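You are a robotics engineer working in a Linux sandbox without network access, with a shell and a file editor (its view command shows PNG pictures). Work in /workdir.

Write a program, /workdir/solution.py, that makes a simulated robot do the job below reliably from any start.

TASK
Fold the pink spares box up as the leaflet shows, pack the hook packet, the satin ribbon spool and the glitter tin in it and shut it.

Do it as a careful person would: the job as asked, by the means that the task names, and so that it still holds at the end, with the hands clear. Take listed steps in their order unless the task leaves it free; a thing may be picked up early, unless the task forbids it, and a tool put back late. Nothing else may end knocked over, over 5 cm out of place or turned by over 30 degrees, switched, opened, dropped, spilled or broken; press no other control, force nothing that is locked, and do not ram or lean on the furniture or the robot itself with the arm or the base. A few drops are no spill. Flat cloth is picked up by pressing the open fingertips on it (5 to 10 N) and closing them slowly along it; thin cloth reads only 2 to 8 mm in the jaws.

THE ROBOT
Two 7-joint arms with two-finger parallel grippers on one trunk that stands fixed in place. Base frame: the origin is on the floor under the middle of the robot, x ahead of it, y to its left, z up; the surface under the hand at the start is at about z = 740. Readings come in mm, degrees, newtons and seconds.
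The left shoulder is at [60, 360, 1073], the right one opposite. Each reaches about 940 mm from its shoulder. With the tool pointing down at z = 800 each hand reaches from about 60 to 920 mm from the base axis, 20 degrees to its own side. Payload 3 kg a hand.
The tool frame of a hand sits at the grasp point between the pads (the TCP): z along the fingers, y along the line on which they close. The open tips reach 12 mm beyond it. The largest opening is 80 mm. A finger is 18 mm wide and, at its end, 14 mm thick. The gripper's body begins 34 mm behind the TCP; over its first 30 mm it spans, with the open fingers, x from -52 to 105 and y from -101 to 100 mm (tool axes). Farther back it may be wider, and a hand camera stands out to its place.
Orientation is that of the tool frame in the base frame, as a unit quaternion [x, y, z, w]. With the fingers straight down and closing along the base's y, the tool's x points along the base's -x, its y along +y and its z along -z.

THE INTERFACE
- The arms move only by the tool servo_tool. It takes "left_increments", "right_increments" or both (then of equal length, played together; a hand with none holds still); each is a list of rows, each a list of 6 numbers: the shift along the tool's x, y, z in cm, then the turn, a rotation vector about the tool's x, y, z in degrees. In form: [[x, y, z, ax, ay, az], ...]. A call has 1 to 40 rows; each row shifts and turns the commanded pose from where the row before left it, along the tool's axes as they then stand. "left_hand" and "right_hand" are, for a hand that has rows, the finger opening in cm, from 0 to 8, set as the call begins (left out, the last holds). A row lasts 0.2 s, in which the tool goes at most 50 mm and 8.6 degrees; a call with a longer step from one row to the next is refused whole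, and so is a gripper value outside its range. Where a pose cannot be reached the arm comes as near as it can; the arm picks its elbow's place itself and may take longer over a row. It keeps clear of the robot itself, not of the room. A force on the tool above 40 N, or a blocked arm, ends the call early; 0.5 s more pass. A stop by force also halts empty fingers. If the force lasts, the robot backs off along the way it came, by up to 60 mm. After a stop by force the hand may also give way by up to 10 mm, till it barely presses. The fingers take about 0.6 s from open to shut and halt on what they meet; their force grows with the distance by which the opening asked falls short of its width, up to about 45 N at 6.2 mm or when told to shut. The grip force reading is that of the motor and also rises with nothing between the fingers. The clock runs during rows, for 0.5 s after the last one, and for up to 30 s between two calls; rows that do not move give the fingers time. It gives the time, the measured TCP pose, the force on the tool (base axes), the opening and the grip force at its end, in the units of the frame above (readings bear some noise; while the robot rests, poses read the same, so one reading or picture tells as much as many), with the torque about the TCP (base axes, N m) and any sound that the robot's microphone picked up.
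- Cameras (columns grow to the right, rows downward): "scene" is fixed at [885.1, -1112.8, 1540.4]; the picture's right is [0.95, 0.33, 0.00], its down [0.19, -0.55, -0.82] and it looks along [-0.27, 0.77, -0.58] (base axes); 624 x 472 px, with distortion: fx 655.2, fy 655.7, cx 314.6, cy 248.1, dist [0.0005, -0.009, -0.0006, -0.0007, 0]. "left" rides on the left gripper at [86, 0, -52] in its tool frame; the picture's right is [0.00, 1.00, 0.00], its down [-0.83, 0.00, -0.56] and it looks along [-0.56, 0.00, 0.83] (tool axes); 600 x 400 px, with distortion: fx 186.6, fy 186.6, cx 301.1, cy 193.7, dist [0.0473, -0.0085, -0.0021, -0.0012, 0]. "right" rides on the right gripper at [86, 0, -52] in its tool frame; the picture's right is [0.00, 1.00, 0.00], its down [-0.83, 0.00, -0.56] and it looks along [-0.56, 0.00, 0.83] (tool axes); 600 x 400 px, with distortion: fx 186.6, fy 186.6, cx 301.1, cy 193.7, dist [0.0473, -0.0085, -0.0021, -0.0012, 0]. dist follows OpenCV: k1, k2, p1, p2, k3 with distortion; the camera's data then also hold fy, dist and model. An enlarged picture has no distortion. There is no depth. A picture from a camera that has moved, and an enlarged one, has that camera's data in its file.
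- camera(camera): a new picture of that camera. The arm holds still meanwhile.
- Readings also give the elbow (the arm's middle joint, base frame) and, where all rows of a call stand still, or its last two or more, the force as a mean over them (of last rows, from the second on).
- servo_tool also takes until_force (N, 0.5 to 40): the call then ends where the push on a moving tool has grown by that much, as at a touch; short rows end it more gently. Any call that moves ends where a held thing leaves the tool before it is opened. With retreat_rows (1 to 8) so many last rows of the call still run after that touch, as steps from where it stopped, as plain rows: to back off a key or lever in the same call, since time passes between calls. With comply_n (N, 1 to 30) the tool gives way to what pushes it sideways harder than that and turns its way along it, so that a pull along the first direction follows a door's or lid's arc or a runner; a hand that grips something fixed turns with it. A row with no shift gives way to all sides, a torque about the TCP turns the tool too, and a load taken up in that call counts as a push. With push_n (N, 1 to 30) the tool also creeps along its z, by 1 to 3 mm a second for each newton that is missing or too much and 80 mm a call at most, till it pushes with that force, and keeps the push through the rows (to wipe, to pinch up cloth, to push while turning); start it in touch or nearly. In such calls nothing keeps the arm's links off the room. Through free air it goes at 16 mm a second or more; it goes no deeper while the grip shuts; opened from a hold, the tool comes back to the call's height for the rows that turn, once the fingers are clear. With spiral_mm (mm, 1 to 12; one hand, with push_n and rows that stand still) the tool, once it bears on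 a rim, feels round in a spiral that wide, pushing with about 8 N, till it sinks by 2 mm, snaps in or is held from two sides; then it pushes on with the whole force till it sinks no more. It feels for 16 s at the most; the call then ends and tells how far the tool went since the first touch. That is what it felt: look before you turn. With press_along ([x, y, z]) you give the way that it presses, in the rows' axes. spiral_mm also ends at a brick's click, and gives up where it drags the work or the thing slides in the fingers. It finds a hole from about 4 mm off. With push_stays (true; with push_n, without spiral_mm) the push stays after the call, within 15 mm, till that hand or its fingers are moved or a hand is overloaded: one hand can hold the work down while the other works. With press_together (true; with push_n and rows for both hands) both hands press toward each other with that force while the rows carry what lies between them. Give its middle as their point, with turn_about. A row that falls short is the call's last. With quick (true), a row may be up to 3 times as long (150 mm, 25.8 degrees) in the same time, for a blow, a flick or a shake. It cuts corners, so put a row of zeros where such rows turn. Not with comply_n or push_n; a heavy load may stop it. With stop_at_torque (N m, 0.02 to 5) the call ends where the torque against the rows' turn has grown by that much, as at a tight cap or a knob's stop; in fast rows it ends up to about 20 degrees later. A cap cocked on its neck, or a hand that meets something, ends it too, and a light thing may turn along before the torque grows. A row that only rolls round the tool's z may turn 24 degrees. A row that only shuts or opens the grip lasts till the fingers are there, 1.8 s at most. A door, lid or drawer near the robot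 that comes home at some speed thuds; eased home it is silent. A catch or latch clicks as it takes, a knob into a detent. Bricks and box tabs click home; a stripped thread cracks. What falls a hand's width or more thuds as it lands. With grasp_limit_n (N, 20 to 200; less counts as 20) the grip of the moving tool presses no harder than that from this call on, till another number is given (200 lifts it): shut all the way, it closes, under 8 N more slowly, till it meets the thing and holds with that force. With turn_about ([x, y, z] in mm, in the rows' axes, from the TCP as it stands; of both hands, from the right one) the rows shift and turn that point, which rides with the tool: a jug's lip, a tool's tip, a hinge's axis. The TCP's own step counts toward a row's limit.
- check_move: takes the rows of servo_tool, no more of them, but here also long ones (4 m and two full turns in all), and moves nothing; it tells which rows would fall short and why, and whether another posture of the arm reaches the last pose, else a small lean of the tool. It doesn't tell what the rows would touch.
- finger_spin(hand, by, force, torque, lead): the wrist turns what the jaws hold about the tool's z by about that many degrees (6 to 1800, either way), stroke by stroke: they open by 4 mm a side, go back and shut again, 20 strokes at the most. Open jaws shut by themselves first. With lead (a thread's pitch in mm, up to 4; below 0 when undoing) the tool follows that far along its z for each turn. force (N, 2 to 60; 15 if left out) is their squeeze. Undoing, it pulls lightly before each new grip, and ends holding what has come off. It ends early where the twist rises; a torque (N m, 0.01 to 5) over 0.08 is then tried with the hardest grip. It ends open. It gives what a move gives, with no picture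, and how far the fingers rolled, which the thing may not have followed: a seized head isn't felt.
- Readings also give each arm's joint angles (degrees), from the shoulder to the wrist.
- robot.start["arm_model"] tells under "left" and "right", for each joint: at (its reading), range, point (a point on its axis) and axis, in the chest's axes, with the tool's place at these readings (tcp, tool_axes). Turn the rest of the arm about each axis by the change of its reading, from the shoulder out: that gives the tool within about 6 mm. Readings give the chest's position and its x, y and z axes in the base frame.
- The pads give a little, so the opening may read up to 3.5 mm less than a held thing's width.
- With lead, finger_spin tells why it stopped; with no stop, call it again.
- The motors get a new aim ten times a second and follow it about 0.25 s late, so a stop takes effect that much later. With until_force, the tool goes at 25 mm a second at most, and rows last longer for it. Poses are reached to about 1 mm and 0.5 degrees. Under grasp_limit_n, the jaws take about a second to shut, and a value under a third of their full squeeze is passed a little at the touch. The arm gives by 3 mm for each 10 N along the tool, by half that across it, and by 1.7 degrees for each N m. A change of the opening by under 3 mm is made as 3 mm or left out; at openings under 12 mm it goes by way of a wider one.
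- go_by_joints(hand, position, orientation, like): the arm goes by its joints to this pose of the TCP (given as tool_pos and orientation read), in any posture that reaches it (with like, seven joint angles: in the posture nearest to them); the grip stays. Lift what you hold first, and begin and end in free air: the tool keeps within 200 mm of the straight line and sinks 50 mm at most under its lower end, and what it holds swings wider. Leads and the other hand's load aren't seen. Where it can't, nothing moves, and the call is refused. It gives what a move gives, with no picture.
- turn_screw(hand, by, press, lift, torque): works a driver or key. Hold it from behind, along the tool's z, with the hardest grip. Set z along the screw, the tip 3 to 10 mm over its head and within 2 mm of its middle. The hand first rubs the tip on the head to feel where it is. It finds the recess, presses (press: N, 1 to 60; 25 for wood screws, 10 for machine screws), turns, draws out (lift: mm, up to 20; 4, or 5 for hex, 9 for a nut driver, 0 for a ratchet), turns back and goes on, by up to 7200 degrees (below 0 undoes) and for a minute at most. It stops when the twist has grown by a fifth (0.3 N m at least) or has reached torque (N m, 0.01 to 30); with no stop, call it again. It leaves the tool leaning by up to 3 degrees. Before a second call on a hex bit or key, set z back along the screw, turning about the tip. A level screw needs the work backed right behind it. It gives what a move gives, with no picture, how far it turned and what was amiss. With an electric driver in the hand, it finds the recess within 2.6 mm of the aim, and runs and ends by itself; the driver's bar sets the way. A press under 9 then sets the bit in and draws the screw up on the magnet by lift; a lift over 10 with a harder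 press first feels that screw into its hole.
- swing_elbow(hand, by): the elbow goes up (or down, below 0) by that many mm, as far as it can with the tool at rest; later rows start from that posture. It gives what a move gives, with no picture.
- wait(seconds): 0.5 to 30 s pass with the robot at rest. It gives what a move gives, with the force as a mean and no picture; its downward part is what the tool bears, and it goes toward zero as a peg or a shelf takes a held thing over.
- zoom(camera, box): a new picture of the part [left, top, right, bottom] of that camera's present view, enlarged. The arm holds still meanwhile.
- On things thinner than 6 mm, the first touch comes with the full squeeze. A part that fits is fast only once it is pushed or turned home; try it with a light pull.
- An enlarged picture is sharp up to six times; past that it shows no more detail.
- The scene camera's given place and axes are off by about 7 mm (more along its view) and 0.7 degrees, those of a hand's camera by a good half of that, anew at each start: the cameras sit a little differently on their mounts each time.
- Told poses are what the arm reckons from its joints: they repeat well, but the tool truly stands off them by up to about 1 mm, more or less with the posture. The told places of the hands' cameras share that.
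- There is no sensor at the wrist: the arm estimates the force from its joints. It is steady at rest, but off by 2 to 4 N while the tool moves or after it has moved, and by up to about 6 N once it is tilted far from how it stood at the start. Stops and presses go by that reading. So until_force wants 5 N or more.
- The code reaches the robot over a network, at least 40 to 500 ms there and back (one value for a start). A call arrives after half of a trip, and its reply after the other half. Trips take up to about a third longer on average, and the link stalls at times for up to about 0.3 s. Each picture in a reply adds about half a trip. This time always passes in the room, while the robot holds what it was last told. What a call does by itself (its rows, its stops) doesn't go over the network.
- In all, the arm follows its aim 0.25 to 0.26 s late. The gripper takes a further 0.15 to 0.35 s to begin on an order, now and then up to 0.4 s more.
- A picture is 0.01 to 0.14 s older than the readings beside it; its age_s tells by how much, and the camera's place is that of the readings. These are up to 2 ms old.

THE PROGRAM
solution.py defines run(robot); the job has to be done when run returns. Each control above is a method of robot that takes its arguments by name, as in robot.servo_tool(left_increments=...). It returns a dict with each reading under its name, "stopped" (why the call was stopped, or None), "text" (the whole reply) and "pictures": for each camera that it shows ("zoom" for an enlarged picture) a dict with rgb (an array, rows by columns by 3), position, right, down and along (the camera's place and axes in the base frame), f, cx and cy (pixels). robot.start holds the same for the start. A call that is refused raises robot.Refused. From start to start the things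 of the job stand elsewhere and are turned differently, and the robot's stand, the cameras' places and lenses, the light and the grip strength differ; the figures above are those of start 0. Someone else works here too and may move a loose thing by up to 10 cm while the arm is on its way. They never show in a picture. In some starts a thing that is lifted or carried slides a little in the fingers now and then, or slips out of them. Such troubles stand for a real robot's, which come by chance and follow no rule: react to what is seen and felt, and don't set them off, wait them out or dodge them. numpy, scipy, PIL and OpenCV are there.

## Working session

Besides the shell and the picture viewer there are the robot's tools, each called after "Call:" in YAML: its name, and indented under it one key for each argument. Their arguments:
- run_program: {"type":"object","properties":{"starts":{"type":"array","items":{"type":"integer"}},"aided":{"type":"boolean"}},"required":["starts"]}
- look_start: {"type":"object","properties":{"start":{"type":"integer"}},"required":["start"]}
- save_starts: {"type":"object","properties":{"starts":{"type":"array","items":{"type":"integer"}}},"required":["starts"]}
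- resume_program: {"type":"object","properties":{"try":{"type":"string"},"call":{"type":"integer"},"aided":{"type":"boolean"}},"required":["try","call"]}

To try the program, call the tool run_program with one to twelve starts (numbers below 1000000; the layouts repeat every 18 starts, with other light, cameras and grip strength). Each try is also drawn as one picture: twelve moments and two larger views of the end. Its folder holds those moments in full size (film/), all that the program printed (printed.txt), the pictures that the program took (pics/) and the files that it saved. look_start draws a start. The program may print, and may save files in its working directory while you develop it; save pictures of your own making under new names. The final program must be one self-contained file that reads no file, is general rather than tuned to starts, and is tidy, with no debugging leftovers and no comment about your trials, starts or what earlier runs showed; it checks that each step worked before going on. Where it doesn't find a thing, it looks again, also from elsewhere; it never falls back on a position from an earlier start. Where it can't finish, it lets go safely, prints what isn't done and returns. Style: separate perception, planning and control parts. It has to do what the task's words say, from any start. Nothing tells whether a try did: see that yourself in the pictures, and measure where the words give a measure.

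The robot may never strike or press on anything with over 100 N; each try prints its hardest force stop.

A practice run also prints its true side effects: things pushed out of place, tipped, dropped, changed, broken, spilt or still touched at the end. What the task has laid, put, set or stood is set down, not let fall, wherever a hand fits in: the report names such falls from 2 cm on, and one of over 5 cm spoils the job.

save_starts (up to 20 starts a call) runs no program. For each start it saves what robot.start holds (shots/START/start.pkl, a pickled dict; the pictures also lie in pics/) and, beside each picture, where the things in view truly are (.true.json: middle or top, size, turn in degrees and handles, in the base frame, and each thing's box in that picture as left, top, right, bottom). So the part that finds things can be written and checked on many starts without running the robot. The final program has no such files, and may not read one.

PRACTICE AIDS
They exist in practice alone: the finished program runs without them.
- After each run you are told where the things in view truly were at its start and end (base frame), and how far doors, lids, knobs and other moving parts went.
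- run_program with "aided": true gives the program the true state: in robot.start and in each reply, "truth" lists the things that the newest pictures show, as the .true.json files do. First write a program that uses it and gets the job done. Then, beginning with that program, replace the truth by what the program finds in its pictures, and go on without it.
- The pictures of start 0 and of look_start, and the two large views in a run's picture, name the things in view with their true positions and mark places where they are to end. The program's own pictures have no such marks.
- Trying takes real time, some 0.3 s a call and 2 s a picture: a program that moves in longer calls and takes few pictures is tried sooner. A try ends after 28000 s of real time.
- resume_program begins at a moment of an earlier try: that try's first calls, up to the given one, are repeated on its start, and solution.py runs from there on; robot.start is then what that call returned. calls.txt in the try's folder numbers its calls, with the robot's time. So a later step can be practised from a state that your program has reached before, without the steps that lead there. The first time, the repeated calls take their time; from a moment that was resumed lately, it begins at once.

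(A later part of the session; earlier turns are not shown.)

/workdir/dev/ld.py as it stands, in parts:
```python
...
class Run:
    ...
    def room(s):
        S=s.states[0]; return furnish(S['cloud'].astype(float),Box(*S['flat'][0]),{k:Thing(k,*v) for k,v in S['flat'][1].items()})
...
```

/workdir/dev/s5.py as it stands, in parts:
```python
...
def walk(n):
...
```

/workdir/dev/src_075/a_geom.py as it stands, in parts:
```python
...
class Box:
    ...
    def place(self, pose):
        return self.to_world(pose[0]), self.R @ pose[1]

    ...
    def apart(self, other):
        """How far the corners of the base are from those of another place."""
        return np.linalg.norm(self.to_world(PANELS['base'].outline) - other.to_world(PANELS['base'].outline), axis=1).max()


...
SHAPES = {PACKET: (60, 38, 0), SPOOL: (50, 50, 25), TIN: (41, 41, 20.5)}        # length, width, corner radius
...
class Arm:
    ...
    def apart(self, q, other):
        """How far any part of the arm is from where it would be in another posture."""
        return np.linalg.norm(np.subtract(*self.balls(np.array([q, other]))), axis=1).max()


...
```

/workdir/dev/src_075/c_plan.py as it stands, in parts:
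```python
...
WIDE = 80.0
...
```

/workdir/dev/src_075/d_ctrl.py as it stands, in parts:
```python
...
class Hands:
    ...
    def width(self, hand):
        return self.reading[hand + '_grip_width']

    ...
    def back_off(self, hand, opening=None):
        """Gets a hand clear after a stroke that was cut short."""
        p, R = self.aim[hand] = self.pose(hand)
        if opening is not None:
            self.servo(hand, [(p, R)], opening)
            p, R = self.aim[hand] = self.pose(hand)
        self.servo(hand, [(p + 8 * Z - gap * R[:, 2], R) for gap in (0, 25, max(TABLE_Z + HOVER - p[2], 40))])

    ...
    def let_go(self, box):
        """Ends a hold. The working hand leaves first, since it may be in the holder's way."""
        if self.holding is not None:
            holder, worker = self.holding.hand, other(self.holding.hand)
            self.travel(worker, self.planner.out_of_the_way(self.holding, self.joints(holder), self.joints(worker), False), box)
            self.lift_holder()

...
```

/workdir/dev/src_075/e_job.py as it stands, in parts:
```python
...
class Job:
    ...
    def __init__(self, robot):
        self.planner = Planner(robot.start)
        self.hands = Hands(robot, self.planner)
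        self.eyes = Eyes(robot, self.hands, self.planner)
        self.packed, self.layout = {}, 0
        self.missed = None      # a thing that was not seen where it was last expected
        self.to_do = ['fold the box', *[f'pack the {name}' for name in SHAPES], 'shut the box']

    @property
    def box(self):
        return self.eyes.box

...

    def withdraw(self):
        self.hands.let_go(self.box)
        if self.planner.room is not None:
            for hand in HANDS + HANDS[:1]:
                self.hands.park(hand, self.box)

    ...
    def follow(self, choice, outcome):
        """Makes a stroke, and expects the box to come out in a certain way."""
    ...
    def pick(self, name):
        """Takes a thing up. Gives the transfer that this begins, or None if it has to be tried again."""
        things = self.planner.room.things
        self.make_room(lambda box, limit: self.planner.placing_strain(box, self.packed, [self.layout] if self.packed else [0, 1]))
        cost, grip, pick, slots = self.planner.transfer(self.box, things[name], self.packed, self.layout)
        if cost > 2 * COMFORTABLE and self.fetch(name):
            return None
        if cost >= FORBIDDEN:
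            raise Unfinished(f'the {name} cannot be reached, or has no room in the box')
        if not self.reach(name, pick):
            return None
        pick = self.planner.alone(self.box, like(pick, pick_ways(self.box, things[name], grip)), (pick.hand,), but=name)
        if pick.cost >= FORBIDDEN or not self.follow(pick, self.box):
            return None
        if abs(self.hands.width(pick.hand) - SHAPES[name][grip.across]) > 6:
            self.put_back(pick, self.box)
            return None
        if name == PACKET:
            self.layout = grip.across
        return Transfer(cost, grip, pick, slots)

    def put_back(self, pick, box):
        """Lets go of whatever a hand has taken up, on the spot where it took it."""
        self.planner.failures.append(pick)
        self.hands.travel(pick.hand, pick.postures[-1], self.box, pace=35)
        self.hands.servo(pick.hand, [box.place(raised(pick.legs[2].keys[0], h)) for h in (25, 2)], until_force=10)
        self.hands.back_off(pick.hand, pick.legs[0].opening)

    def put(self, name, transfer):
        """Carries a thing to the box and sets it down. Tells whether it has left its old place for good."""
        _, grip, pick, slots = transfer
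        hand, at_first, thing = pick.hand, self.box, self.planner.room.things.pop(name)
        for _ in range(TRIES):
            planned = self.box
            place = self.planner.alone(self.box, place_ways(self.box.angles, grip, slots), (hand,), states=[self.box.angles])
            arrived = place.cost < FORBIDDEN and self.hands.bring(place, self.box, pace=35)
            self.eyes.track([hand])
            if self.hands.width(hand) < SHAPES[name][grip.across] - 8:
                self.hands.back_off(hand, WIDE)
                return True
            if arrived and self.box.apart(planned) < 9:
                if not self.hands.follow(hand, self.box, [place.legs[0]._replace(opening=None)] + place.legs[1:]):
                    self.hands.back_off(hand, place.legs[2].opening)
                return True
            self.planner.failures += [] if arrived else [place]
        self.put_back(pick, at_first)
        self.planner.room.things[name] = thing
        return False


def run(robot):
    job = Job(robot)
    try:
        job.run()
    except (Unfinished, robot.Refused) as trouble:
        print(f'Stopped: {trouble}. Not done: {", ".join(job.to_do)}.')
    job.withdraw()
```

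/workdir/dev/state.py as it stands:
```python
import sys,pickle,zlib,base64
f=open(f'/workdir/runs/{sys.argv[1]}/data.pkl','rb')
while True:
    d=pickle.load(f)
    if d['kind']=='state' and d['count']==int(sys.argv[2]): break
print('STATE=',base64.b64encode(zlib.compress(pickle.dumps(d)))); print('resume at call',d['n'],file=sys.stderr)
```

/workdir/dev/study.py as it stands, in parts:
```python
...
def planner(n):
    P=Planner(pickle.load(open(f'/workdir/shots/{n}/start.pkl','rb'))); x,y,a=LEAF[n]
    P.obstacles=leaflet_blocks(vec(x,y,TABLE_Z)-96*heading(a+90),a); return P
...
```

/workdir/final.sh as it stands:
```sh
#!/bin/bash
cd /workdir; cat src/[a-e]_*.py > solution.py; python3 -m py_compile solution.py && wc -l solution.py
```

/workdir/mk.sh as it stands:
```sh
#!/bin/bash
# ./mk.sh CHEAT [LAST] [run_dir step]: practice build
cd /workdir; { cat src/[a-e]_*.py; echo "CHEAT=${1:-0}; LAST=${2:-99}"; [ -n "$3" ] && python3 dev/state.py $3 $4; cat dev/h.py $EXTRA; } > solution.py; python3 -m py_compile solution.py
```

```bash
cd /workdir && ./final.sh >/dev/null; for n in 56 61; do echo "== $n"; cut -c1-170 runs/077_start$n/log.txt | grep -v "  see"; done; for n in 124 142; do echo "== $n"; grep -A200 "PICK glitter" runs/077_start$n/calls.log | cut -c1-130 | sed -n 1,30p; done
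```

```text
== 56
#14 8s room 8 off 4.5 [534 -118 208] h[5 3] s[4 3] g[2 2] 3
#37 72s room 16 off 0.6 [530 -120 208] h[2 0] s[1 0] g[-1 -1] 3
#37 72s PICK hook packet
#41 101s   spot hook True [797 -202] [796 -201 749]
#41 101s   MISS tool [53 11 0] turn -1
#46 111s   ok r cost 0
#46 111s   PUT BACK w0
#50 119s    None cost 0 None
#50 119s PICK hook packet
#53 128s   spot hook True [797 -201] [796 -201 749]
#53 128s    None cost 0 None
#53 128s PICK hook packet
#57 139s   spot hook True [797 -202] [796 -201 749]
#57 139s   MISS tool [-2 -15 0] turn -23
#57 139s CRASH )
  File "solution.py", line 1359, in alone
    return min((self.ranked(hand, box, ways, **options)[0][0] for hand in hands), key=lambda c: c.cost)
  File "solution.py", line 1359, in <genexpr>
    return min((self.ranked(hand, box, ways, **options)[0][0] for hand in hands), key=lambda c: c.cost)
                ~~~~~~~~~~~^^^^^^^^^^^^^^^^^^^^^^^^^^^^
  File "solution.py", line 1353, in ranked
    choices, balls = self.rate(hand, box, ways, **options)
                     ~~~~~~~~~^^^^^^^^^^^^^^^^^^^^^^^^^^^^
  File "solution.py", line 1312, in rate
    p, R = box.to_world(local), box.R @ turned
           ~~~~~~~~~~~~^^^^^^^
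  File "solution.py", line 156, in to_world
    return points @ self.R.T + self.origin
           ~~~~~~~^~~~~~~~~~
ValueError: matmul: Input operand 1 has a mismatch in its core dimension 0, with gufunc signature (n?,k),(k,m?)->(n?,m?) (size 3 is different from 0)

#58 143s end real 282
== 61
#14 7s room 8 off 2.6 [673 -56 69] h[2 2] s[1 1] g[-1 2] 3
#44 68s room 16 off 1.2 [672 -58 69] h[-1 -1] s[-2 1] g[-1 -1] 3
#44 68s PICK hook packet
#47 95s   spot hook True [884 -187] [886 -188 749]
#47 95s   MISS tool [-21 -19 -15] turn 26
#47 95s CRASH )
  File "solution.py", line 1359, in alone
    return min((self.ranked(hand, box, ways, **options)[0][0] for hand in hands), key=lambda c: c.cost)
  File "solution.py", line 1359, in <genexpr>
    return min((self.ranked(hand, box, ways, **options)[0][0] for hand in hands), key=lambda c: c.cost)
                ~~~~~~~~~~~^^^^^^^^^^^^^^^^^^^^^^^^^^^^
  File "solution.py", line 1353, in ranked
    choices, balls = self.rate(hand, box, ways, **options)
                     ~~~~~~~~~^^^^^^^^^^^^^^^^^^^^^^^^^^^^
  File "solution.py", line 1312, in rate
    p, R = box.to_world(local), box.R @ turned
           ~~~~~~~~~~~~^^^^^^^
  File "solution.py", line 156, in to_world
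    return points @ self.R.T + self.origin
           ~~~~~~~^~~~~~~~~~
ValueError: matmul: Input operand 1 has a mismatch in its core dimension 0, with gufunc signature (n?,k),(k,m?)->(n?,m?) (size 3 is different from 0)

#48 99s end real 223
== 124
#508 1053s PICK glitter tin
509 1057s se r 7 [198 16 127] F [1 -1 -1] w60 H1  | [624 -159 16] back=39 be+=85 flap=57 front=89 fe+=90 inner=92 s+=89 top=87 w+=
510 1058s go r 0 [199 16 127] F [-1 1 0] w60 H1  | [624 -159 16] back=39 be+=85 flap=57 front=89 fe+=90 inner=92 s+=89 top=87 w+=9
#511 1058s   spot glit True [825 -75] [826 -74 749]
512 1060s se r 4 [213 22 45] F [-0 -1 -2] w60 H1  | [624 -159 16] back=39 be+=85 front=89 fe+=90 inner=92 s+=89 top=87 w+=91
513 1062s se r 2 [215 23 20] F [1 2 1] w60 H1  | [624 -159 16] back=39 be+=85 front=89 fe+=90 inner=92 s+=89 top=87 w+=91
514 1064s se r 1 [215 23 19] F [1 2 1] w39 H1  | [624 -159 16] back=39 be+=85 front=89 fe+=90 inner=92 s+=89 top=87 w+=91
515 1066s se r 4 [201 17 108] F [-0 -1 -0] w39 H2  | [624 -159 16] back=39 be+=85 flap=57 front=89 fe+=90 inner=92 s+=89 top=87 w+
#515 1066s   ok r cost 1
#515 1066s    ('right', (0, 11)) cost 2 39.4
   carried glit [-2 1 10] w39.4 f22
516 1067s se r 2 [194 16 109] F [1 2 -1] w39 H2  | [624 -159 16] back=39 be+=85 flap=57 front=89 fe+=90 inner=92 s+=89 top=87 w+=9
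   carried glit [-2 0 11] w39.4 f22
517 1068s go r 0 [194 16 108] F [1 0 0] w39 H2  | [624 -159 16] back=39 be+=85 flap=57 front=89 fe+=90 inner=92 s+=89 top=87 w+=91
518 1071s se r 6 [47 2 110] F [2 1 -1] w39 H1  | [624 -159 16] back=39 be+=85 be-=86 front=89 fe+=90 fe-=90 inner=92 s+=89 s-=89 t
   carried glit [-1 0 11] w39.4 f22
520 1072s se r 2 [48 1 80] F [1 -1 1] w39 H1  | [624 -159 16] back=39 be+=85 be-=86 front=89 fe+=90 fe-=90 inner=92 s+=89 s-=89 to
   carried glit [-1 0 10] w39.4 f22
521 1074s se r 4 [47 1 25] F [0 -2 0] w39 H1  | [624 -159 16] back=39 be+=85 be-=86 front=89 fe+=90 fe-=90 inner=92 s+=89 s-=89 to
   carried glit [-2 0 11] w39.4 f22
522 1076s se r 2 [47 1 25] F [0 -2 1] w50 H1  | [624 -159 16] back=39 be+=85 be-=86 front=89 fe+=90 fe-=90 inner=92 s+=89 s-=89 to
   carried glit [-1 -0 13] w50.3 f0
523 1077s se r 4 [47 1 135] F [1 -0 0] w50 H1  | [624 -159 16] back=39 be+=85 be-=86 front=89 fe+=90 fe-=90 inner=92 s+=89 top=87 
   carried glit [6 -0 123] w50.3 f0
#524 1077s   in box glit [48 1] [48 1 12]
#524 step 18 real 2104
#524 1077s SHUT THE LID
525 1082s se r 9 [103 -149 163] F [0 2 -0] w50 H2  | [624 -159 16] be+=85 front=89 fe+=90 fe-=90 inner=92 s+=89 top=87
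526 1084s go r 0 [103 -149 162] F [0 3 1] w50 H3  | [624 -159 16] be+=85 front=89 fe+=90 fe-=90 inner=92 s+=89 top=87
528 1086s se r 1 [103 -147 162] F [0 3 1] w0 H3  | [624 -159 16] be+=85 front=89 fe+=90 fe-=90 inner=92 s+=89 top=87
== 142
#506 1047s PICK glitter tin
507 1051s se r 11 [194 9 126] F [-1 0 -0] w59 H3  | [628 -155 17] back=39 be+=85 flap=58 front=89 fe+=90 inner=91 s+=89 top=88 w+=
508 1053s go r 0 [195 8 127] F [1 -1 -2] w59 H3  | [628 -155 17] back=39 be+=85 flap=58 front=89 fe+=90 inner=91 s+=89 top=88 w+=9
#509 1053s   spot glit True [825 -75] [826 -74 749]
510 1055s se r 4 [208 15 45] F [0 -1 -1] w62 H2  | [628 -155 17] back=39 be+=85 be-=85 front=89 fe+=90 inner=91 s+=89 top=88 w+=90
511 1057s se r 2 [210 17 19] F [-1 -0 -0] w62 H2  | [628 -155 17] back=39 be+=85 be-=85 front=89 fe+=90 inner=91 s+=89 top=88 w+=9
512 1059s se r 1 [210 17 19] F [-1 -0 -1] w39 H2  | [628 -155 17] back=39 be+=85 be-=85 front=89 fe+=90 inner=91 s+=89 top=88 w+=9
513 1061s se r 4 [196 11 107] F [-1 -0 -0] w39 H1  | [628 -155 17] back=39 be+=85 be-=85 front=89 fe+=90 inner=91 s+=89 top=88 w+=
#513 1061s   ok r cost 1
#513 1061s    ('right', (0, 11)) cost 2 39.4
   carried glit [-2 -0 11] w39.4 f21
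514 1062s go r 0 [197 10 106] F [-0 0 -0] w39 H1  | [628 -155 17] back=39 be+=85 be-=85 front=89 fe+=90 inner=91 s+=89 top=88 w+=9
515 1064s se r 6 [48 1 110] F [1 -1 -0] w39 H2  | [628 -155 17] back=39 be+=85 be-=85 front=89 fe+=90 fe-=90 inner=91 s+=89 s-=89 
   carried glit [-2 0 11] w39.4 f21
517 1066s se r 2 [47 2 79] F [0 -1 0] w39 H1  | [628 -155 17] back=39 be+=85 be-=85 front=89 fe+=90 fe-=90 inner=91 s+=89 s-=89 to
   carried glit [-1 -0 10] w39.4 f22
518 1067s se r 4 [47 2 25] F [0 -1 -2] w39 H2  | [628 -155 17] back=39 be+=85 be-=85 front=89 fe+=90 fe-=90 inner=91 s+=89 s-=89 t
   carried glit [-2 -0 11] w39.4 f21
519 1069s se r 2 [47 2 25] F [0 -1 -2] w50 H2  | [628 -155 17] back=39 be+=85 be-=85 front=89 fe+=90 fe-=90 inner=91 s+=89 s-=89 t
   carried glit [-2 -0 13] w50.4 f0
520 1070s se r 4 [46 2 134] F [-1 -0 -1] w50 H1  | [628 -155 17] back=39 be+=85 be-=85 front=89 fe+=90 fe-=90 inner=91 s+=89 top=8
   carried glit [5 -1 122] w50.4 f0
#521 1070s   in box glit [49 2] [49 2 12]
#521 step 18 real 2075
#521 1070s SHUT THE LID
522 1076s se r 9 [103 -148 161] F [2 1 -1] w50 H2  | [628 -155 17] be+=85 front=89 fe+=90 fe-=90 inner=91 s+=89 top=88
523 1078s go r 0 [104 -149 162] F [1 0 -3] w50 H1  | [628 -155 17] be+=85 front=89 fe+=90 fe-=90 inner=91 s+=89 top=88
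525 1081s se r 1 [103 -150 162] F [1 -1 -2] w0 H0  | [628 -155 17] be+=85 front=89 fe+=90 fe-=90 inner=91 s+=89 top=88
526 1083s se r 8 [81 -73 69] F [2 -0 -2] w0 H1  | [628 -155 17] back=39 be+=85 be-=85 front=89 fe+=90 fe-=90 inner=91 s+=89 s-=89 
527 1084s se r 4 [84 -74 65] F [1 0 18] w0 H1  | [628 -155 17] back=39 be+=85 be-=85 front=89 fe+=90 fe-=90 inner=91 s+=89 s-=89 t
```

```bash
cd /workdir && for n in 54 58 63 65; do echo "== $n"; cut -c1-100 runs/077_start$n/log.txt | grep -v "  see\|spot.*True\|  ok\|PICK" | sed 's/^#[0-9]* //' | tr '\n' ';' | sed 's/  */ /g'; echo; done
```

```text
== 54
7s room 8 off 1.5 [588 -237 27] h[0 1] s[0 3] g[-4 1] 3;64s room 15 off 0.7 [589 -237 27] h[0 1] s[3 3] g[-1 1] 3;90s MISS tool [-11 8 -0] turn -17;94s ! r stopped in row 2 (right hand): the force on the tool changed by as much as was asked; th;97s FAILED r cost 0;97s None cost 0 None;106s None cost 0 None;116s MISS tool [18 -37 0] turn 17;127s PUT BACK w0;135s None cost 0 None;144s None cost 0 None;162s ('right', (0, 0)) cost 0 58.5;174s in box hook [-13 31] [-13 33 12];182s MISS tool [25 1 0] turn -22;190s PUT BACK w0;196s ! r stopped in row 3 (right hand): the force on the tool changed by as much as was asked; t;198s None cost 0 None;203s None cost 0 None;207s MISS tool [36 14 0] turn 18;215s PUT BACK w0;224s None cost 1 None;228s None cost 0 None;240s ('right', (0, 11)) cost 2 49.0;252s in box sati [-15 -17] [-15 -18 12];257s MISS tool [27 45 0] turn 22;261s ! r stopped in row 2 (right hand): the force on the tool changed by as much as was asked; ;265s FAILED r cost 0;265s None cost 0 None;269s None cost 0 None;271s MISS tool [-13 33 -0] turn -27;276s ! r stopped in row 2 (right hand): the force on the tool changed by as much as was asked; ;279s FAILED r cost 0;279s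 None cost 0 None;282s None cost 0 None;295s ('right', (0, 0)) cost 0 39.5;303s in box glit [48 3] [48 1 12];303s DONE ;307s end real 542;
== 58
8s room 8 off 2.5 [532 -218 30] h[-1 -2] s[-3 0] g[-4 -2] 3;65s room 16 off 1.1 [533 -219 30] h[-1 -2] s[0 0] g[-1 -2] 3;89s MISS tool [-26 10 -0] turn -2;98s PUT BACK w0;106s None cost 0 None;115s None cost 0 None;125s MISS tool [-44 -50 -0] turn -20;134s PUT BACK w0;143s None cost 0 None;152s None cost 0 None;170s ('right', (0, 0)) cost 0 58.4;182s in box hook [-14 31] [-12 31 12];196s MISS tool [-18 -56 -0] turn -26;205s PUT BACK w0;213s None cost 0 None;217s None cost 0 None;221s MISS tool [-17 21 0] turn -2;225s ! l stopped in row 2 (left hand): the force on the tool changed by as much as was asked; t;228s FAILED l cost 0;228s None cost 0 None;232s None cost 0 None;245s ('left', (0, 0)) cost 0 49.0;259s in box sati [-15 -19] [-15 -18 12];272s MISS tool [-3 -41 0] turn -16;276s ! r stopped in row 2 (right hand): the force on the tool changed by as much as was asked; ;279s FAILED r cost 0;279s None cost 0 None;281s None cost 0 None;283s MISS tool [9 23 0] turn 3;289s ! r stopped in row 2 (right hand): the force on the tool changed by as much as was asked; ;291s FAILED r cost 0;291s None cost 0 None;303s None cost 0 None;324s ('right', (0, 0)) cost 0 39.3;332s in box glit [48 -0] [50 0 12];332s DONE ;337s end real 579;
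== 63
11s room 8 off 2.0 [589 -153 17] h[-1 -1] s[1 0] g[-2 -1] 3;78s room 16 off 1.3 [590 -153 17] h[-1 -1] s[1 0] g[-2 -1] 3;106s MISS tool [18 -63 -0] turn 9;111s ! r stopped in row 2 (right hand): the force on the tool changed by as much as was asked; t;114s FAILED r cost 0;114s None cost 1 None;124s None cost 1 None;134s MISS tool [12 -22 -0] turn 22;146s PUT BACK w0;155s None cost 0 None;165s None cost 3 None;191s ('left', (0, 11)) cost 6 59.1;204s in box hook [-12 35] [-12 35 12];219s MISS tool [-29 -15 -11] turn 19;229s PUT BACK w0;238s None cost 3 None;247s None cost 1 None;257s MISS tool [16 -4 6] turn -27;266s ('right', (0, -21)) cost 3 47.5;285s in box sati [-16 -37] [-15 -38 12];291s MISS tool [25 -50 0] turn 28;297s ! l stopped in row 2 (left hand): the force on the tool changed by as much as was asked; t;300s FAILED l cost 0;300s None cost 0 None;309s None cost 0 None;313s MISS tool [10 -11 0] turn 29;319s ! l stopped in row 2 (left hand): the force on the tool changed by as much as was asked; t;322s FAILED l cost 0;322s None cost 0 None;338s ('left', (0, 0)) cost 0 39.5;350s in box glit [47 2] [50 2 12];350s DONE ;357s end real 603;
== 65
9s room 8 off 3.1 [658 -166 38] h[1 -5] s[3 -4] g[-1 -2] 3;74s room 15 off 1.0 [656 -164 38] h[1 -2] s[3 -1] g[-1 1] 3;103s MISS tool [-2 -27 -1] turn -12;109s ! r stopped in row 2 (right hand): the force on the tool changed by as much as was asked; t;112s FAILED r cost 3;112s None cost 3 None;122s None cost 2 None;130s MISS tool [13 -54 -5] turn -9;136s ! r stopped in row 2 (right hand): the force on the tool changed by as much as was asked; t;139s FAILED r cost 3;139s None cost 3 None;151s None cost 3 None;174s ('right', (1, 21)) cost 3 37.1;182s in box hook [40 -1] [40 -1 12];194s MISS tool [-14 47 -0] turn 4;199s ! l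 stopped in row 2 (left hand): the force on the tool changed by as much as was asked; th;202s FAILED l cost 0;202s None cost 0 None;206s None cost 0 None;210s MISS tool [9 -21 0] turn 7;216s ! l stopped in row 2 (left hand): the force on the tool changed by as much as was asked; th;219s FAILED l cost 0;219s None cost 0 None;226s None cost 0 None;242s ('left', (0, 0)) cost 0 49.0;252s in box sati [-20 29] [-21 31 12];266s MISS tool [11 -3 8] turn -18;266s None cost 8 None;276s NO WAY right [78 75] [37 58 -25 90 -10 -16 -145] [34 57 -14 90 22 -16 -181] [8 -30 0 146;276s None cost 2 None;284s None cost 2 None;289s MISS tool [-0 -19 -0] turn 19;295s ! r stopped in row 2 (right hand): the force on the tool changed by as much as was asked; ;298s FAILED r cost 7;298s None cost 7 None;312s ('right', (0, -35)) cost 13 39.4;323s in box glit [-25 -28] [-25 -27 12];323s DONE ;327s end real 574;
```

```bash
cd /workdir && sed -n '477,620p' src/c_plan.py; grep -n "like(" src/*.py | cut -c1-150
```

```text
# ======================================================================== planning: arms

Choice = namedtuple('Choice', 'cost hand legs postures')
Pair = namedtuple('Pair', 'cost work hold')
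Transfer = namedtuple('Transfer', 'cost grip pick slots')
Route = namedtuple('Route', 'first elbow rest')             # poses (given as postures), the posture to take after them, more poses
SWIVELS = (0, 35, -25)
FORBIDDEN = 100
COMFORTABLE = 11
MOVES = sorted([(length * heading(angle), turn) for length in (0, 40, 85, 140) for angle in (ROUND if length else [0])
                for turn in (0, 20, -20, 40, -40)][1:], key=lambda move: np.linalg.norm(move[0]) + 2.5 * abs(move[1]))


def shortfall(gap, least, wanted):
    """A cost that grows as a gap falls below the wanted one, and forbids it under the least."""
    return np.where(gap < least, FORBIDDEN + least - gap, 4 * (np.maximum(wanted - gap, 0) / (wanted - least)) ** 2)


def held_keys(way):
    """The keys of a stroke during which the other hand holds the box."""
    return [k for leg in itertools.takewhile(lambda leg: 'release' not in leg.options, way.legs) for k in leg.keys]


def overshoot(way):
    """How much farther than planned a stroke may take the hand, since its pushes shift the box a little."""
    return max((leg.options.get('push', np.zeros(3)) for leg in way.legs), key=np.linalg.norm) / 4


def distinct_states(keys):
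    """The creases at the first and last of some keys, and between them wherever they differ much from all before."""
    states = [keys[0].angles, keys[-1].angles]
    for k in sorted(keys, key=lambda k: -sum(k.angles.values())):
        if all(max(abs(angle - state.get(name, 0)) for name, angle in k.angles.items()) > 12 for state in states):
            states.append(k.angles)
    return states


def like(choice, ways):
    """The ways in which the hand is turned about as in a choice."""
    return [way for way in ways if (way.legs[0].keys[0].R * choice.legs[0].keys[0].R).sum() > 2.85]


def openings(way):
    """The opening of the jaws at each key."""
    widths = itertools.accumulate((leg.opening for leg in way.legs), lambda last, new: last if new is None else new)
    return [width for width, leg in zip(widths, way.legs) for _ in leg.keys]


class Planner:
    """Chooses among ways, hands and postures those that keep clear of limits, card, room and the other arm."""

    def __init__(self, start):
        self.arms = {hand: Arm(start, hand) for hand in HANDS}
        self.room = None
        self.failures = []      # choices that have gone wrong; those like them are avoided

    def rate(self, hand, box, ways, states=None, but=None):
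        """All ways in all elbow swivels: their choices, and the balls that the arm sweeps."""
        arm = self.arms[hand]
        keys = [[k for leg in way.legs for k in leg.keys] for way in ways]
        local, turned = np.array([[k.p for k in row] for row in keys]), np.array([[k.R for k in row] for row in keys])
        p, R = box.to_world(local), box.R @ turned
        fingers = p[:, :, None] + finger_balls(np.array([openings(way) for way in ways])) @ R.transpose(0, 1, 3, 2)
        palm = p[:, :, None] + HAND_BALLS[:, :3] @ R.transpose(0, 1, 3, 2)
        spread = [0]
        for i in range(1, p.shape[1]):
            if i == p.shape[1] - 1 or np.abs(p[:, i] - p[:, spread[-1]]).max() > 12 or p[0, i, 2] < p[0, i + 1, 2] - 8:
                spread.append(i)

        cost = np.array([way.cost for way in ways], float)
        for failure in filter(None, self.failures):
            first = failure.legs[0].keys[0]
            cost += 6 * (failure.hand == hand) * (np.linalg.norm(local[:, 0] - first.p, axis=1) < 20) * ((turned[:, 0] * first.R).sum((1, 2)) > 2.95)
        card = np.inf
        for i in spread:
            bulk, radii = box.from_world(palm[:, i]), HAND_RADII
            if states:
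                bulk, radii = np.concatenate([bulk, box.from_world(fingers[:, i, :4])], 1), np.concatenate([radii, FINGER_RADII[:4]])
            for angles in [keys[0][i].angles] if states is None else states if i == spread[-1] else states[:2]:
                card = np.minimum(card, (distance_to_card(bulk, angles) - radii).min(1))
        cost += shortfall(card, -1, 7) + shortfall((self.room.distance(fingers[:, spread], but) - FINGER_RADII).min((1, 2)), -1, 7)
        cost += shortfall((self.room.distance(palm[:, spread], but) - HAND_RADII).min((1, 2)), 3, 25)
        if 'hold' in ways[0].legs[0].options:
            cost += shortfall(self.room.on_table(fingers[:, -1, 4:]).min(1), -15, 15)
        tips = fingers[:, :, 4:]        # those at the height of the table could catch on its edge
        cost += np.minimum(shortfall(np.where(tips[..., 2] < TABLE_Z + 10.5, self.room.on_table(tips), np.inf).min((1, 2)), 2, 20), 15)

        hopeful = np.argsort(cost)[:max(1, (cost < FORBIDDEN).sum())]
        chosen, swivel = np.tile(hopeful, len(SWIVELS)), np.repeat(SWIVELS, len(hopeful))
        q, first_miss = arm.postures(p[chosen, 0], R[chosen, 0], swivel)
        path, misses = arm.track(p[chosen], R[chosen], q)
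        miss = np.maximum(misses.max(1), first_miss)
        balls = np.stack([arm.balls(path[:, i]) for i in spread], 1)
        links, radii = balls[:, :, len(HAND_RADII):], ARM_RADII[len(HAND_RADII):]
        cost = cost[chosen] + np.abs(swivel) / 50 + np.where(miss > 1.5, FORBIDDEN + miss, 0) + shortfall(arm.margin(path).min(1), 3, 18)
        cost += shortfall((balls[..., 2] - ARM_RADII).min((1, 2)) - box.origin[2], 21, 30)
        cost += shortfall((self.room.distance(links) - radii).min((1, 2)), 5, 35)
        held = np.array(spread) < len(held_keys(ways[0]))
        return [Choice(c, hand, ways[i].legs, q) for c, i, q in zip(cost, chosen, path)], balls[:, held]

    def ranked(self, hand, box, ways, **options):
        """The choices that are not forbidden (or else the least bad one), the best first, with their sweeps."""
        choices, balls = self.rate(hand, box, ways, **options)
        costs = np.array([c.cost for c in choices])
        order = np.argsort(costs)[:max(1, (costs < FORBIDDEN).sum())]
        return [choices[i] for i in order], balls[order]

    def alone(self, box, ways, hands=HANDS, **options):
        return min((self.ranked(hand, box, ways, **options)[0][0] for hand in hands), key=lambda c: c.cost)

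    def pair(self, box, works, holds, present=None, limit=FORBIDDEN):
        """The best stroke together with the best hold for the other hand. A present hold is kept if it serves."""
        states, slack = distinct_states(held_keys(works[0])), np.linalg.norm(overshoot(works[0]))
        best = Pair(limit, None, None)
        for strokes, sweeps in sorted((self.ranked(hand, box, works) for hand in HANDS), key=lambda found: found[0][0].cost):
            if strokes[0].cost - 3 * (present is not None) > best.cost:
                continue
            grips, stands = self.ranked(other(strokes[0].hand), box, holds, states=states)
            costs = np.array([c.cost - 3 * (present is not None and c.legs is present.legs and c.hand == present.hand) for c in grips])
            for stroke, sweep in zip(strokes[:60], sweeps):
                if stroke.cost + costs.min() >= best.cost:
                    break
                hopeful, total = np.arange(len(grips)), stroke.cost + costs
                for part in (sweep[[sweep[:, 0, 2].argmin()]], sweep[::4], sweep):
                    hopeful = hopeful[total < best.cost]
                    total = stroke.cost + costs[hopeful] + 2 * shortfall(gap_between(part, stands[hopeful, -1]) - slack, 4, 18)
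                if any('release' in leg.options for leg in stroke.legs):
                    total += 2 * shortfall(np.minimum(*(gap_between(sweep[-1:], stands[hopeful, i]) for i in (0, 1))), 5, 20)
                if len(hopeful) and total.min() < best.cost:
                    best = Pair(total.min(), stroke, grips[hopeful[total.argmin()]])
        return best

    def beside(self, box, works, hand, others):
        """The best stroke for a hand while the other arm stands in a given posture."""
        strokes, sweeps = self.ranked(hand, box, works)
        stand, slack = self.arms[other(hand)].balls(others[None]), np.linalg.norm(overshoot(works[0]))
        costs = [c.cost + 2 * shortfall(gap_between(sweep, stand)[0] - slack, 2, 20) for c, sweep in zip(strokes[:60], sweeps)]
        return strokes[np.argmin(costs)]._replace(cost=min(costs))

    def strain(self, box, strokes, limit=np.inf):
        """By how much a row of strokes is harder than is comfortable, counted up to a limit."""
        boxes = itertools.accumulate(strokes[:-1], lambda box, stroke: box.changed(stroke.leaves), initial=box)
        total = 0.0
        for stroke, state in reversed(list(zip(strokes, boxes))):
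src/b_see.py:50:        return np.concatenate([pixels, np.ones_like(pixels[..., :1])], -1) @ np.linalg.inv(self.K).T @ self.camera()[1].T
src/c_plan.py:514:def like(choice, ways):
src/c_plan.py:719:        def rolled_like(q, model):
src/c_plan.py:724:        yield [[up], [down], [up, down], [rolled_like(down, start), down], [up, rolled_like(up, goal)], [self.park(hand, start)]] + 
src/e_job.py:305:        pick = self.planner.alone(self.box, like(pick, pick_ways(self.box, things[name], grip)), (pick.hand,), but=name)
```

```bash
cd /workdir && python3 - <<'EOF'
def sub(path, old, new):
    s = open(path).read(); assert s.count(old) == 1, (path, old, s.count(old)); open(path, 'w').write(s.replace(old, new))
c, e = 'src/c_plan.py', 'src/e_job.py'
sub(c, '''    """The ways in which the hand is turned about as in a choice."""
    return [way for way in ways if (way.legs[0].keys[0].R * choice.legs[0].keys[0].R).sum() > 2.85]
''', '''    """The ways in which the hand is turned most nearly as in a choice."""
    likeness = [(way.legs[0].keys[0].R * choice.legs[0].keys[0].R).sum() for way in ways]
    return [way for way, alike in zip(ways, likeness) if alike > max(likeness) - 0.15]
''')
sub(e, '''        self.missed = None      # a thing that was not seen where it was last expected
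''', '''        self.missed = None      # a thing that was not seen where it was last expected
        self.taken = None       # while a hand carries something: the stroke that took it up, and the box as it stood then
''')
sub(e, '''    def withdraw(self):
        self.hands.let_go(self.box)
''', '''    def withdraw(self):
        if self.taken is not None:
            self.put_back()
        self.hands.let_go(self.box)
''')
sub(e, '''        if abs(self.hands.width(pick.hand) - SHAPES[name][grip.across]) > 6:
            self.put_back(pick, self.box)
''', '''        self.taken = pick, self.box
        if abs(self.hands.width(pick.hand) - SHAPES[name][grip.across]) > 6:
            self.put_back()
''')
sub(e, '''    def put_back(self, pick, box):
        """Lets go of whatever a hand has taken up, on the spot where it took it."""
''', '''    def put_back(self):
        """Lets go of whatever a hand has taken up, on the spot where it took it."""
        (pick, box), self.taken = self.taken, None
''')
sub(e, '''        hand, at_first, thing = pick.hand, self.box, self.planner.room.things.pop(name)
''', '''        hand, thing = pick.hand, self.planner.room.things.pop(name)
''')
sub(e, '''                self.hands.back_off(hand, WIDE)
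                return True
            if arrived and self.box.apart(planned) < 9:
                if not self.hands.follow(hand, self.box, [place.legs[0]._replace(opening=None)] + place.legs[1:]):
                    self.hands.back_off(hand, place.legs[2].opening)
                return True
            self.planner.failures += [] if arrived else [place]
        self.put_back(pick, at_first)
        self.planner.room.things[name] = thing
        return False
''', '''                self.hands.back_off(hand, WIDE)
                break
            if arrived and self.box.apart(planned) < 9:
                if not self.hands.follow(hand, self.box, [place.legs[0]._replace(opening=None)] + place.legs[1:]):
                    self.hands.back_off(hand, place.legs[2].opening)
                break
            self.planner.failures += [] if arrived else [place]
        else:
            self.put_back()
            self.planner.room.things[name] = thing
            return False
        self.taken = None
        return True
''')
sub(e, '''    except (Unfinished, robot.Refused) as trouble:
''', '''    except Exception as trouble:        # whatever has ended the job, the hands still have to let go and get clear
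''')
EOF
sed -i 's/^def back(J,pick,box): .*/def back(J): J.hands.robot.say("  PUT BACK"); return _back(J)/' dev/miss.py
grep -n "class Unfinished" -A3 src/*.py; sed -n '1,60p' dev/fake.py | cut -c1-200
```

```text
src/a_geom.py:64:class Unfinished(Exception):
src/a_geom.py-65-    """The job cannot go on."""
src/a_geom.py-66-
src/a_geom.py-67-
"""kinematic stand-in for smoke tests of the control flow: python3 dev/fake.py N (needs dev/worlds/N.pkl)"""
import sys,pickle,json,os,numpy as np
os.makedirs(f'/tmp/fk{sys.argv[1]}',exist_ok=True); os.chdir(f'/tmp/fk{sys.argv[1]}'); [open(f,'w') for f in('log.txt','calls.log','data.pkl')]
G={}; exec(compile(open('/workdir/solution.py').read(),'solution.py','exec'),G); Rot=G['Rotation']; n=sys.argv[1]
st,P,b,th=pickle.load(open(f'/workdir/dev/worlds/{n}.pkl','rb'))
class Fake:
    class Refused(Exception): pass
    def __init__(s):
        s.start={**st,'pictures':pickle.load(open(f'/workdir/shots/{n}/start.pkl','rb'))['pictures']}
        s.A={h:G['Arm'](s.start,h) for h in('left','right')}; s.q={h:s.A[h].zero.copy() for h in s.A}; s.t=0; s.cmd={h:s.fk(h) for h in s.A}; s.w={h:80. for h in s.A}; s.grip=0
    def fk(s,h): p,R,_,_=s.A[h].forward(s.q[h][None]); return p[0],R[0]
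    def rep(s,**k):
        r={k:v for k,v in s.start.items() if k not in('pictures','arm_model')}; r.update(time=s.t,**({'heard':'click'} if min(s.w.values())==8 else {}),stopped=None,**k)
        for h in s.A: p,R=s.fk(h); r.update({h+'_tool_pos':p.tolist(),h+'_orientation':Rot.from_matrix(R).as_quat().tolist(),h+'_joint angles':s.q[h].tolist(),h+'_grip_width':s.w[h]})
        return r
    def servo_tool(s,**k):
        json.dumps(k)
        for h in s.A:
            rows=k.get(h+'_increments')
            if not rows: continue
            assert len(rows)<=40
            if h+'_hand' in k: assert 0<=k[h+'_hand']<=8; s.w[h]=k[h+'_hand']*10 or (s.w[h]-(20 if s.w[h] in(80,58,70,61) else 11) if k.get('grasp_limit_n')==24 else 0)
            for r in np.array(rows):
                assert np.linalg.norm(r[:3])<=5*(3 if k.get('quick') else 1) and np.linalg.norm(r[3:])<=8.6*(3 if k.get('quick') else 1),r
                p,R=s.cmd[h]; s.cmd[h]=(p+R@r[:3]*10,R@Rot.from_rotvec(r[3:],degrees=True).as_matrix())
                q,e=s.A[h].inverse(s.cmd[h][0][None],s.cmd[h][1][None],s.q[h][None],5); s.q[h]=q[0]; s.t+=.2
                if e[0]>2: s.cmd[h]=s.fk(h); return s.rep(**{h+' hand out of reach':str(q.round())})
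        s.t+=.7; return s.rep()
    def go_by_joints(s,hand,position,orientation,like):
        s.t+=2+np.abs(np.array(like)-s.q[hand]).max()/50; s.q[hand]=np.array(like); s.cmd[hand]=s.fk(hand); return s.rep()
    def check_move(s,**k): assert len(list(k.values())[0])<=40; return {"text":"every row is in reach","stopped":None}
    def wait(s,seconds): s.t+=seconds; return s.rep()
    def camera(s,camera): return s.rep(pictures=s.start['pictures'])
G['GIVE']*=0; box=G['Box'](*b)
F=G['Fit']
G.update(follow_box=lambda v,b,c:F(b,99,1),study_box=lambda v,b,c:F(b,99,1),search_box=lambda *a:box,fit_box=lambda v,b,*a,**k:F(b,99,1),room_points=lambda c:P,
  find_thing=lambda v,name,*a:(G['Thing'](name,*th[name]),1))
G['Eyes'].in_box=lambda E,v,packed,name:{**packed,name:E.robot.transfer.slots[0][1]}
f=Fake(); G['run'](f); print(open('log.txt').read())
```

```bash
cd /workdir && export OMP_NUM_THREADS=1 OPENBLAS_NUM_THREADS=1; ./mk.sh 0; (cd dev; timeout 400 python3 fake.py 4 | grep -v "  ok\|  see" | tail -14 | cut -c1-120); ./final.sh; grep -n -i "trial\|earlier run\|debug\|todo\|start [0-9]\|truth\|aided\|practice" solution.py; grep -n "  # " solution.py | cut -c1-190 | sed 's/  */ /g' | head -70; awk '{ if (length($0) > 165) c++ } END { print c+0, "lines over 165" }' solution.py
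python3 - <<'EOF'
import ast,re
s=open('/workdir/solution.py').read(); t=ast.parse(s)
names=[n.name for n in ast.walk(t) if isinstance(n,(ast.FunctionDef,ast.ClassDef))]+[x.id for n in t.body if isinstance(n,ast.Assign) for g in n.targets for x in ast.walk(g) if isinstance(x,ast.Name)]
print('unused:',[n for n in set(names) if len(re.findall(r'\b'+n+r'\b',s))<2 and not n.startswith('__')])
EOF
```

```text
#500 833s   in box hook [-12 33] 
#500 833s PICK satin ribbon spool
#502 837s   spot sati True [588 -6] 
#506 842s    ('right', (0, 0)) cost 1 50.0
#513 853s   in box sati [-14 -20] 
#513 853s PICK glitter tin
#515 856s   spot glit True [696 -108] 
#519 862s    ('right', (0, 0)) cost 1 41.0
#526 869s   in box glit [48 2] 
#526 869s MOVE [28 28] 0 2s
#540 892s SHUT THE LID
#567 937s DONE 
#573 950s end real 57

2114 solution.py
17:TIP = 12.2 # fingertips beyond the TCP
18:FINGER = 14.0 # thickness of a fingertip
19:HALF_PAD = 9.0 # half the width of a fingertip
100:SPRUNG = {'front': 52, 'top': 42, 'inner': 76} # how the front wall stands if its tabs come out
181:SHAPES = {PACKET: (60, 38, 0), SPOOL: (50, 50, 25), TIN: (41, 41, 20.5)} # length, width, corner radius
228: points = points + np.clip(2 * (points[:, 2:] - TABLE_Z - 60), 0, 25) * Z # the tips of thin things hardly show
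273: (-60, 0, 50), (-240, 5, 60), (-300, 0, 58)], float) # along it, inward, radius
275:MARGINS = np.select([ARM_RADII > 65, ARM_RADII > 40], [33, 13]) # the robot insists on these gaps at its upper arms and other links
402: self.mount = mount # how the camera is off its told place: shift and turn in its own axes, level shift of its arm
474:Edges = namedtuple('Edges', 'panels points pixels normals found') # points as on the flat blank, and where they are seen
475:Fit = namedtuple('Fit', 'box count support') # with the number and the share of its edge points that are seen
477:CLEARLY = 200 # pixels by which one reading of the pictures has to beat another
529: red = red * rosy.max(2, keepdims=True) / (red.max(2, keepdims=True) + 1e-3) # blur does not shift a step in this
562: share = edges.found * 12 / (np.bincount(group, minlength=1)[group] + 8) # the errors along one panel are much alike
724: if name == TIN: # only a little bluer than the table
780:Key = namedtuple('Key', 'p R angles') # a pose, and the creases as they stand by then
782:Way = namedtuple('Way', 'cost legs') # one way of making a stroke
881: tilt = np.degrees((CARD + 1.1) / opening) # just enough for the inner finger to clear the card
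1054: # The tip of the outer pad (y, z), the tilt of the hand, its opening, and the inner crease by then.
1245: *[front[-1:] + strokes for strokes in later]] # should the front wall spring open, it is rolled in again first
1256:Route = namedtuple('Route', 'first elbow rest') # poses (given as postures), the posture to take after them, more poses
1306: self.failures = [] # choices that have gone wrong; those like them are avoided
1336: tips = fingers[:, :, 4:] # those at the height of the table could catch on its edge
1546:GIVE = vec(0.15, 0.15, 0.3) # how far the tool yields to a force along its axes, in mm/N
1564: self.clicks = 0 # heard since the present stroke began
1665: box = box.changed(shift=-vec(*self.mounts[hand][6:], 0) @ box.R) # as this arm reckons its place
1700: before, opening = opening, 14 if home or i >= 6 and i % 3 == 0 else 8 # the pinch itself can keep the wall from sinking
1891: self.missed = None # a thing that was not seen where it was last expected
1892: self.taken = None # while a hand carries something: the stroke that took it up, and the box as it stood then
2050: things[name] = expected # found here again from other places: its colour does not show from this one
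2112: except Exception as trouble: # whatever has ended the job, the hands still have to let go and get clear
0 lines over 165
unused: []
```

```bash
cd /workdir && cp solution.py dev/final_078.py && mkdir -p dev/src_078 && cp src/*.py dev/src_078/
```

```text
(no output)
```

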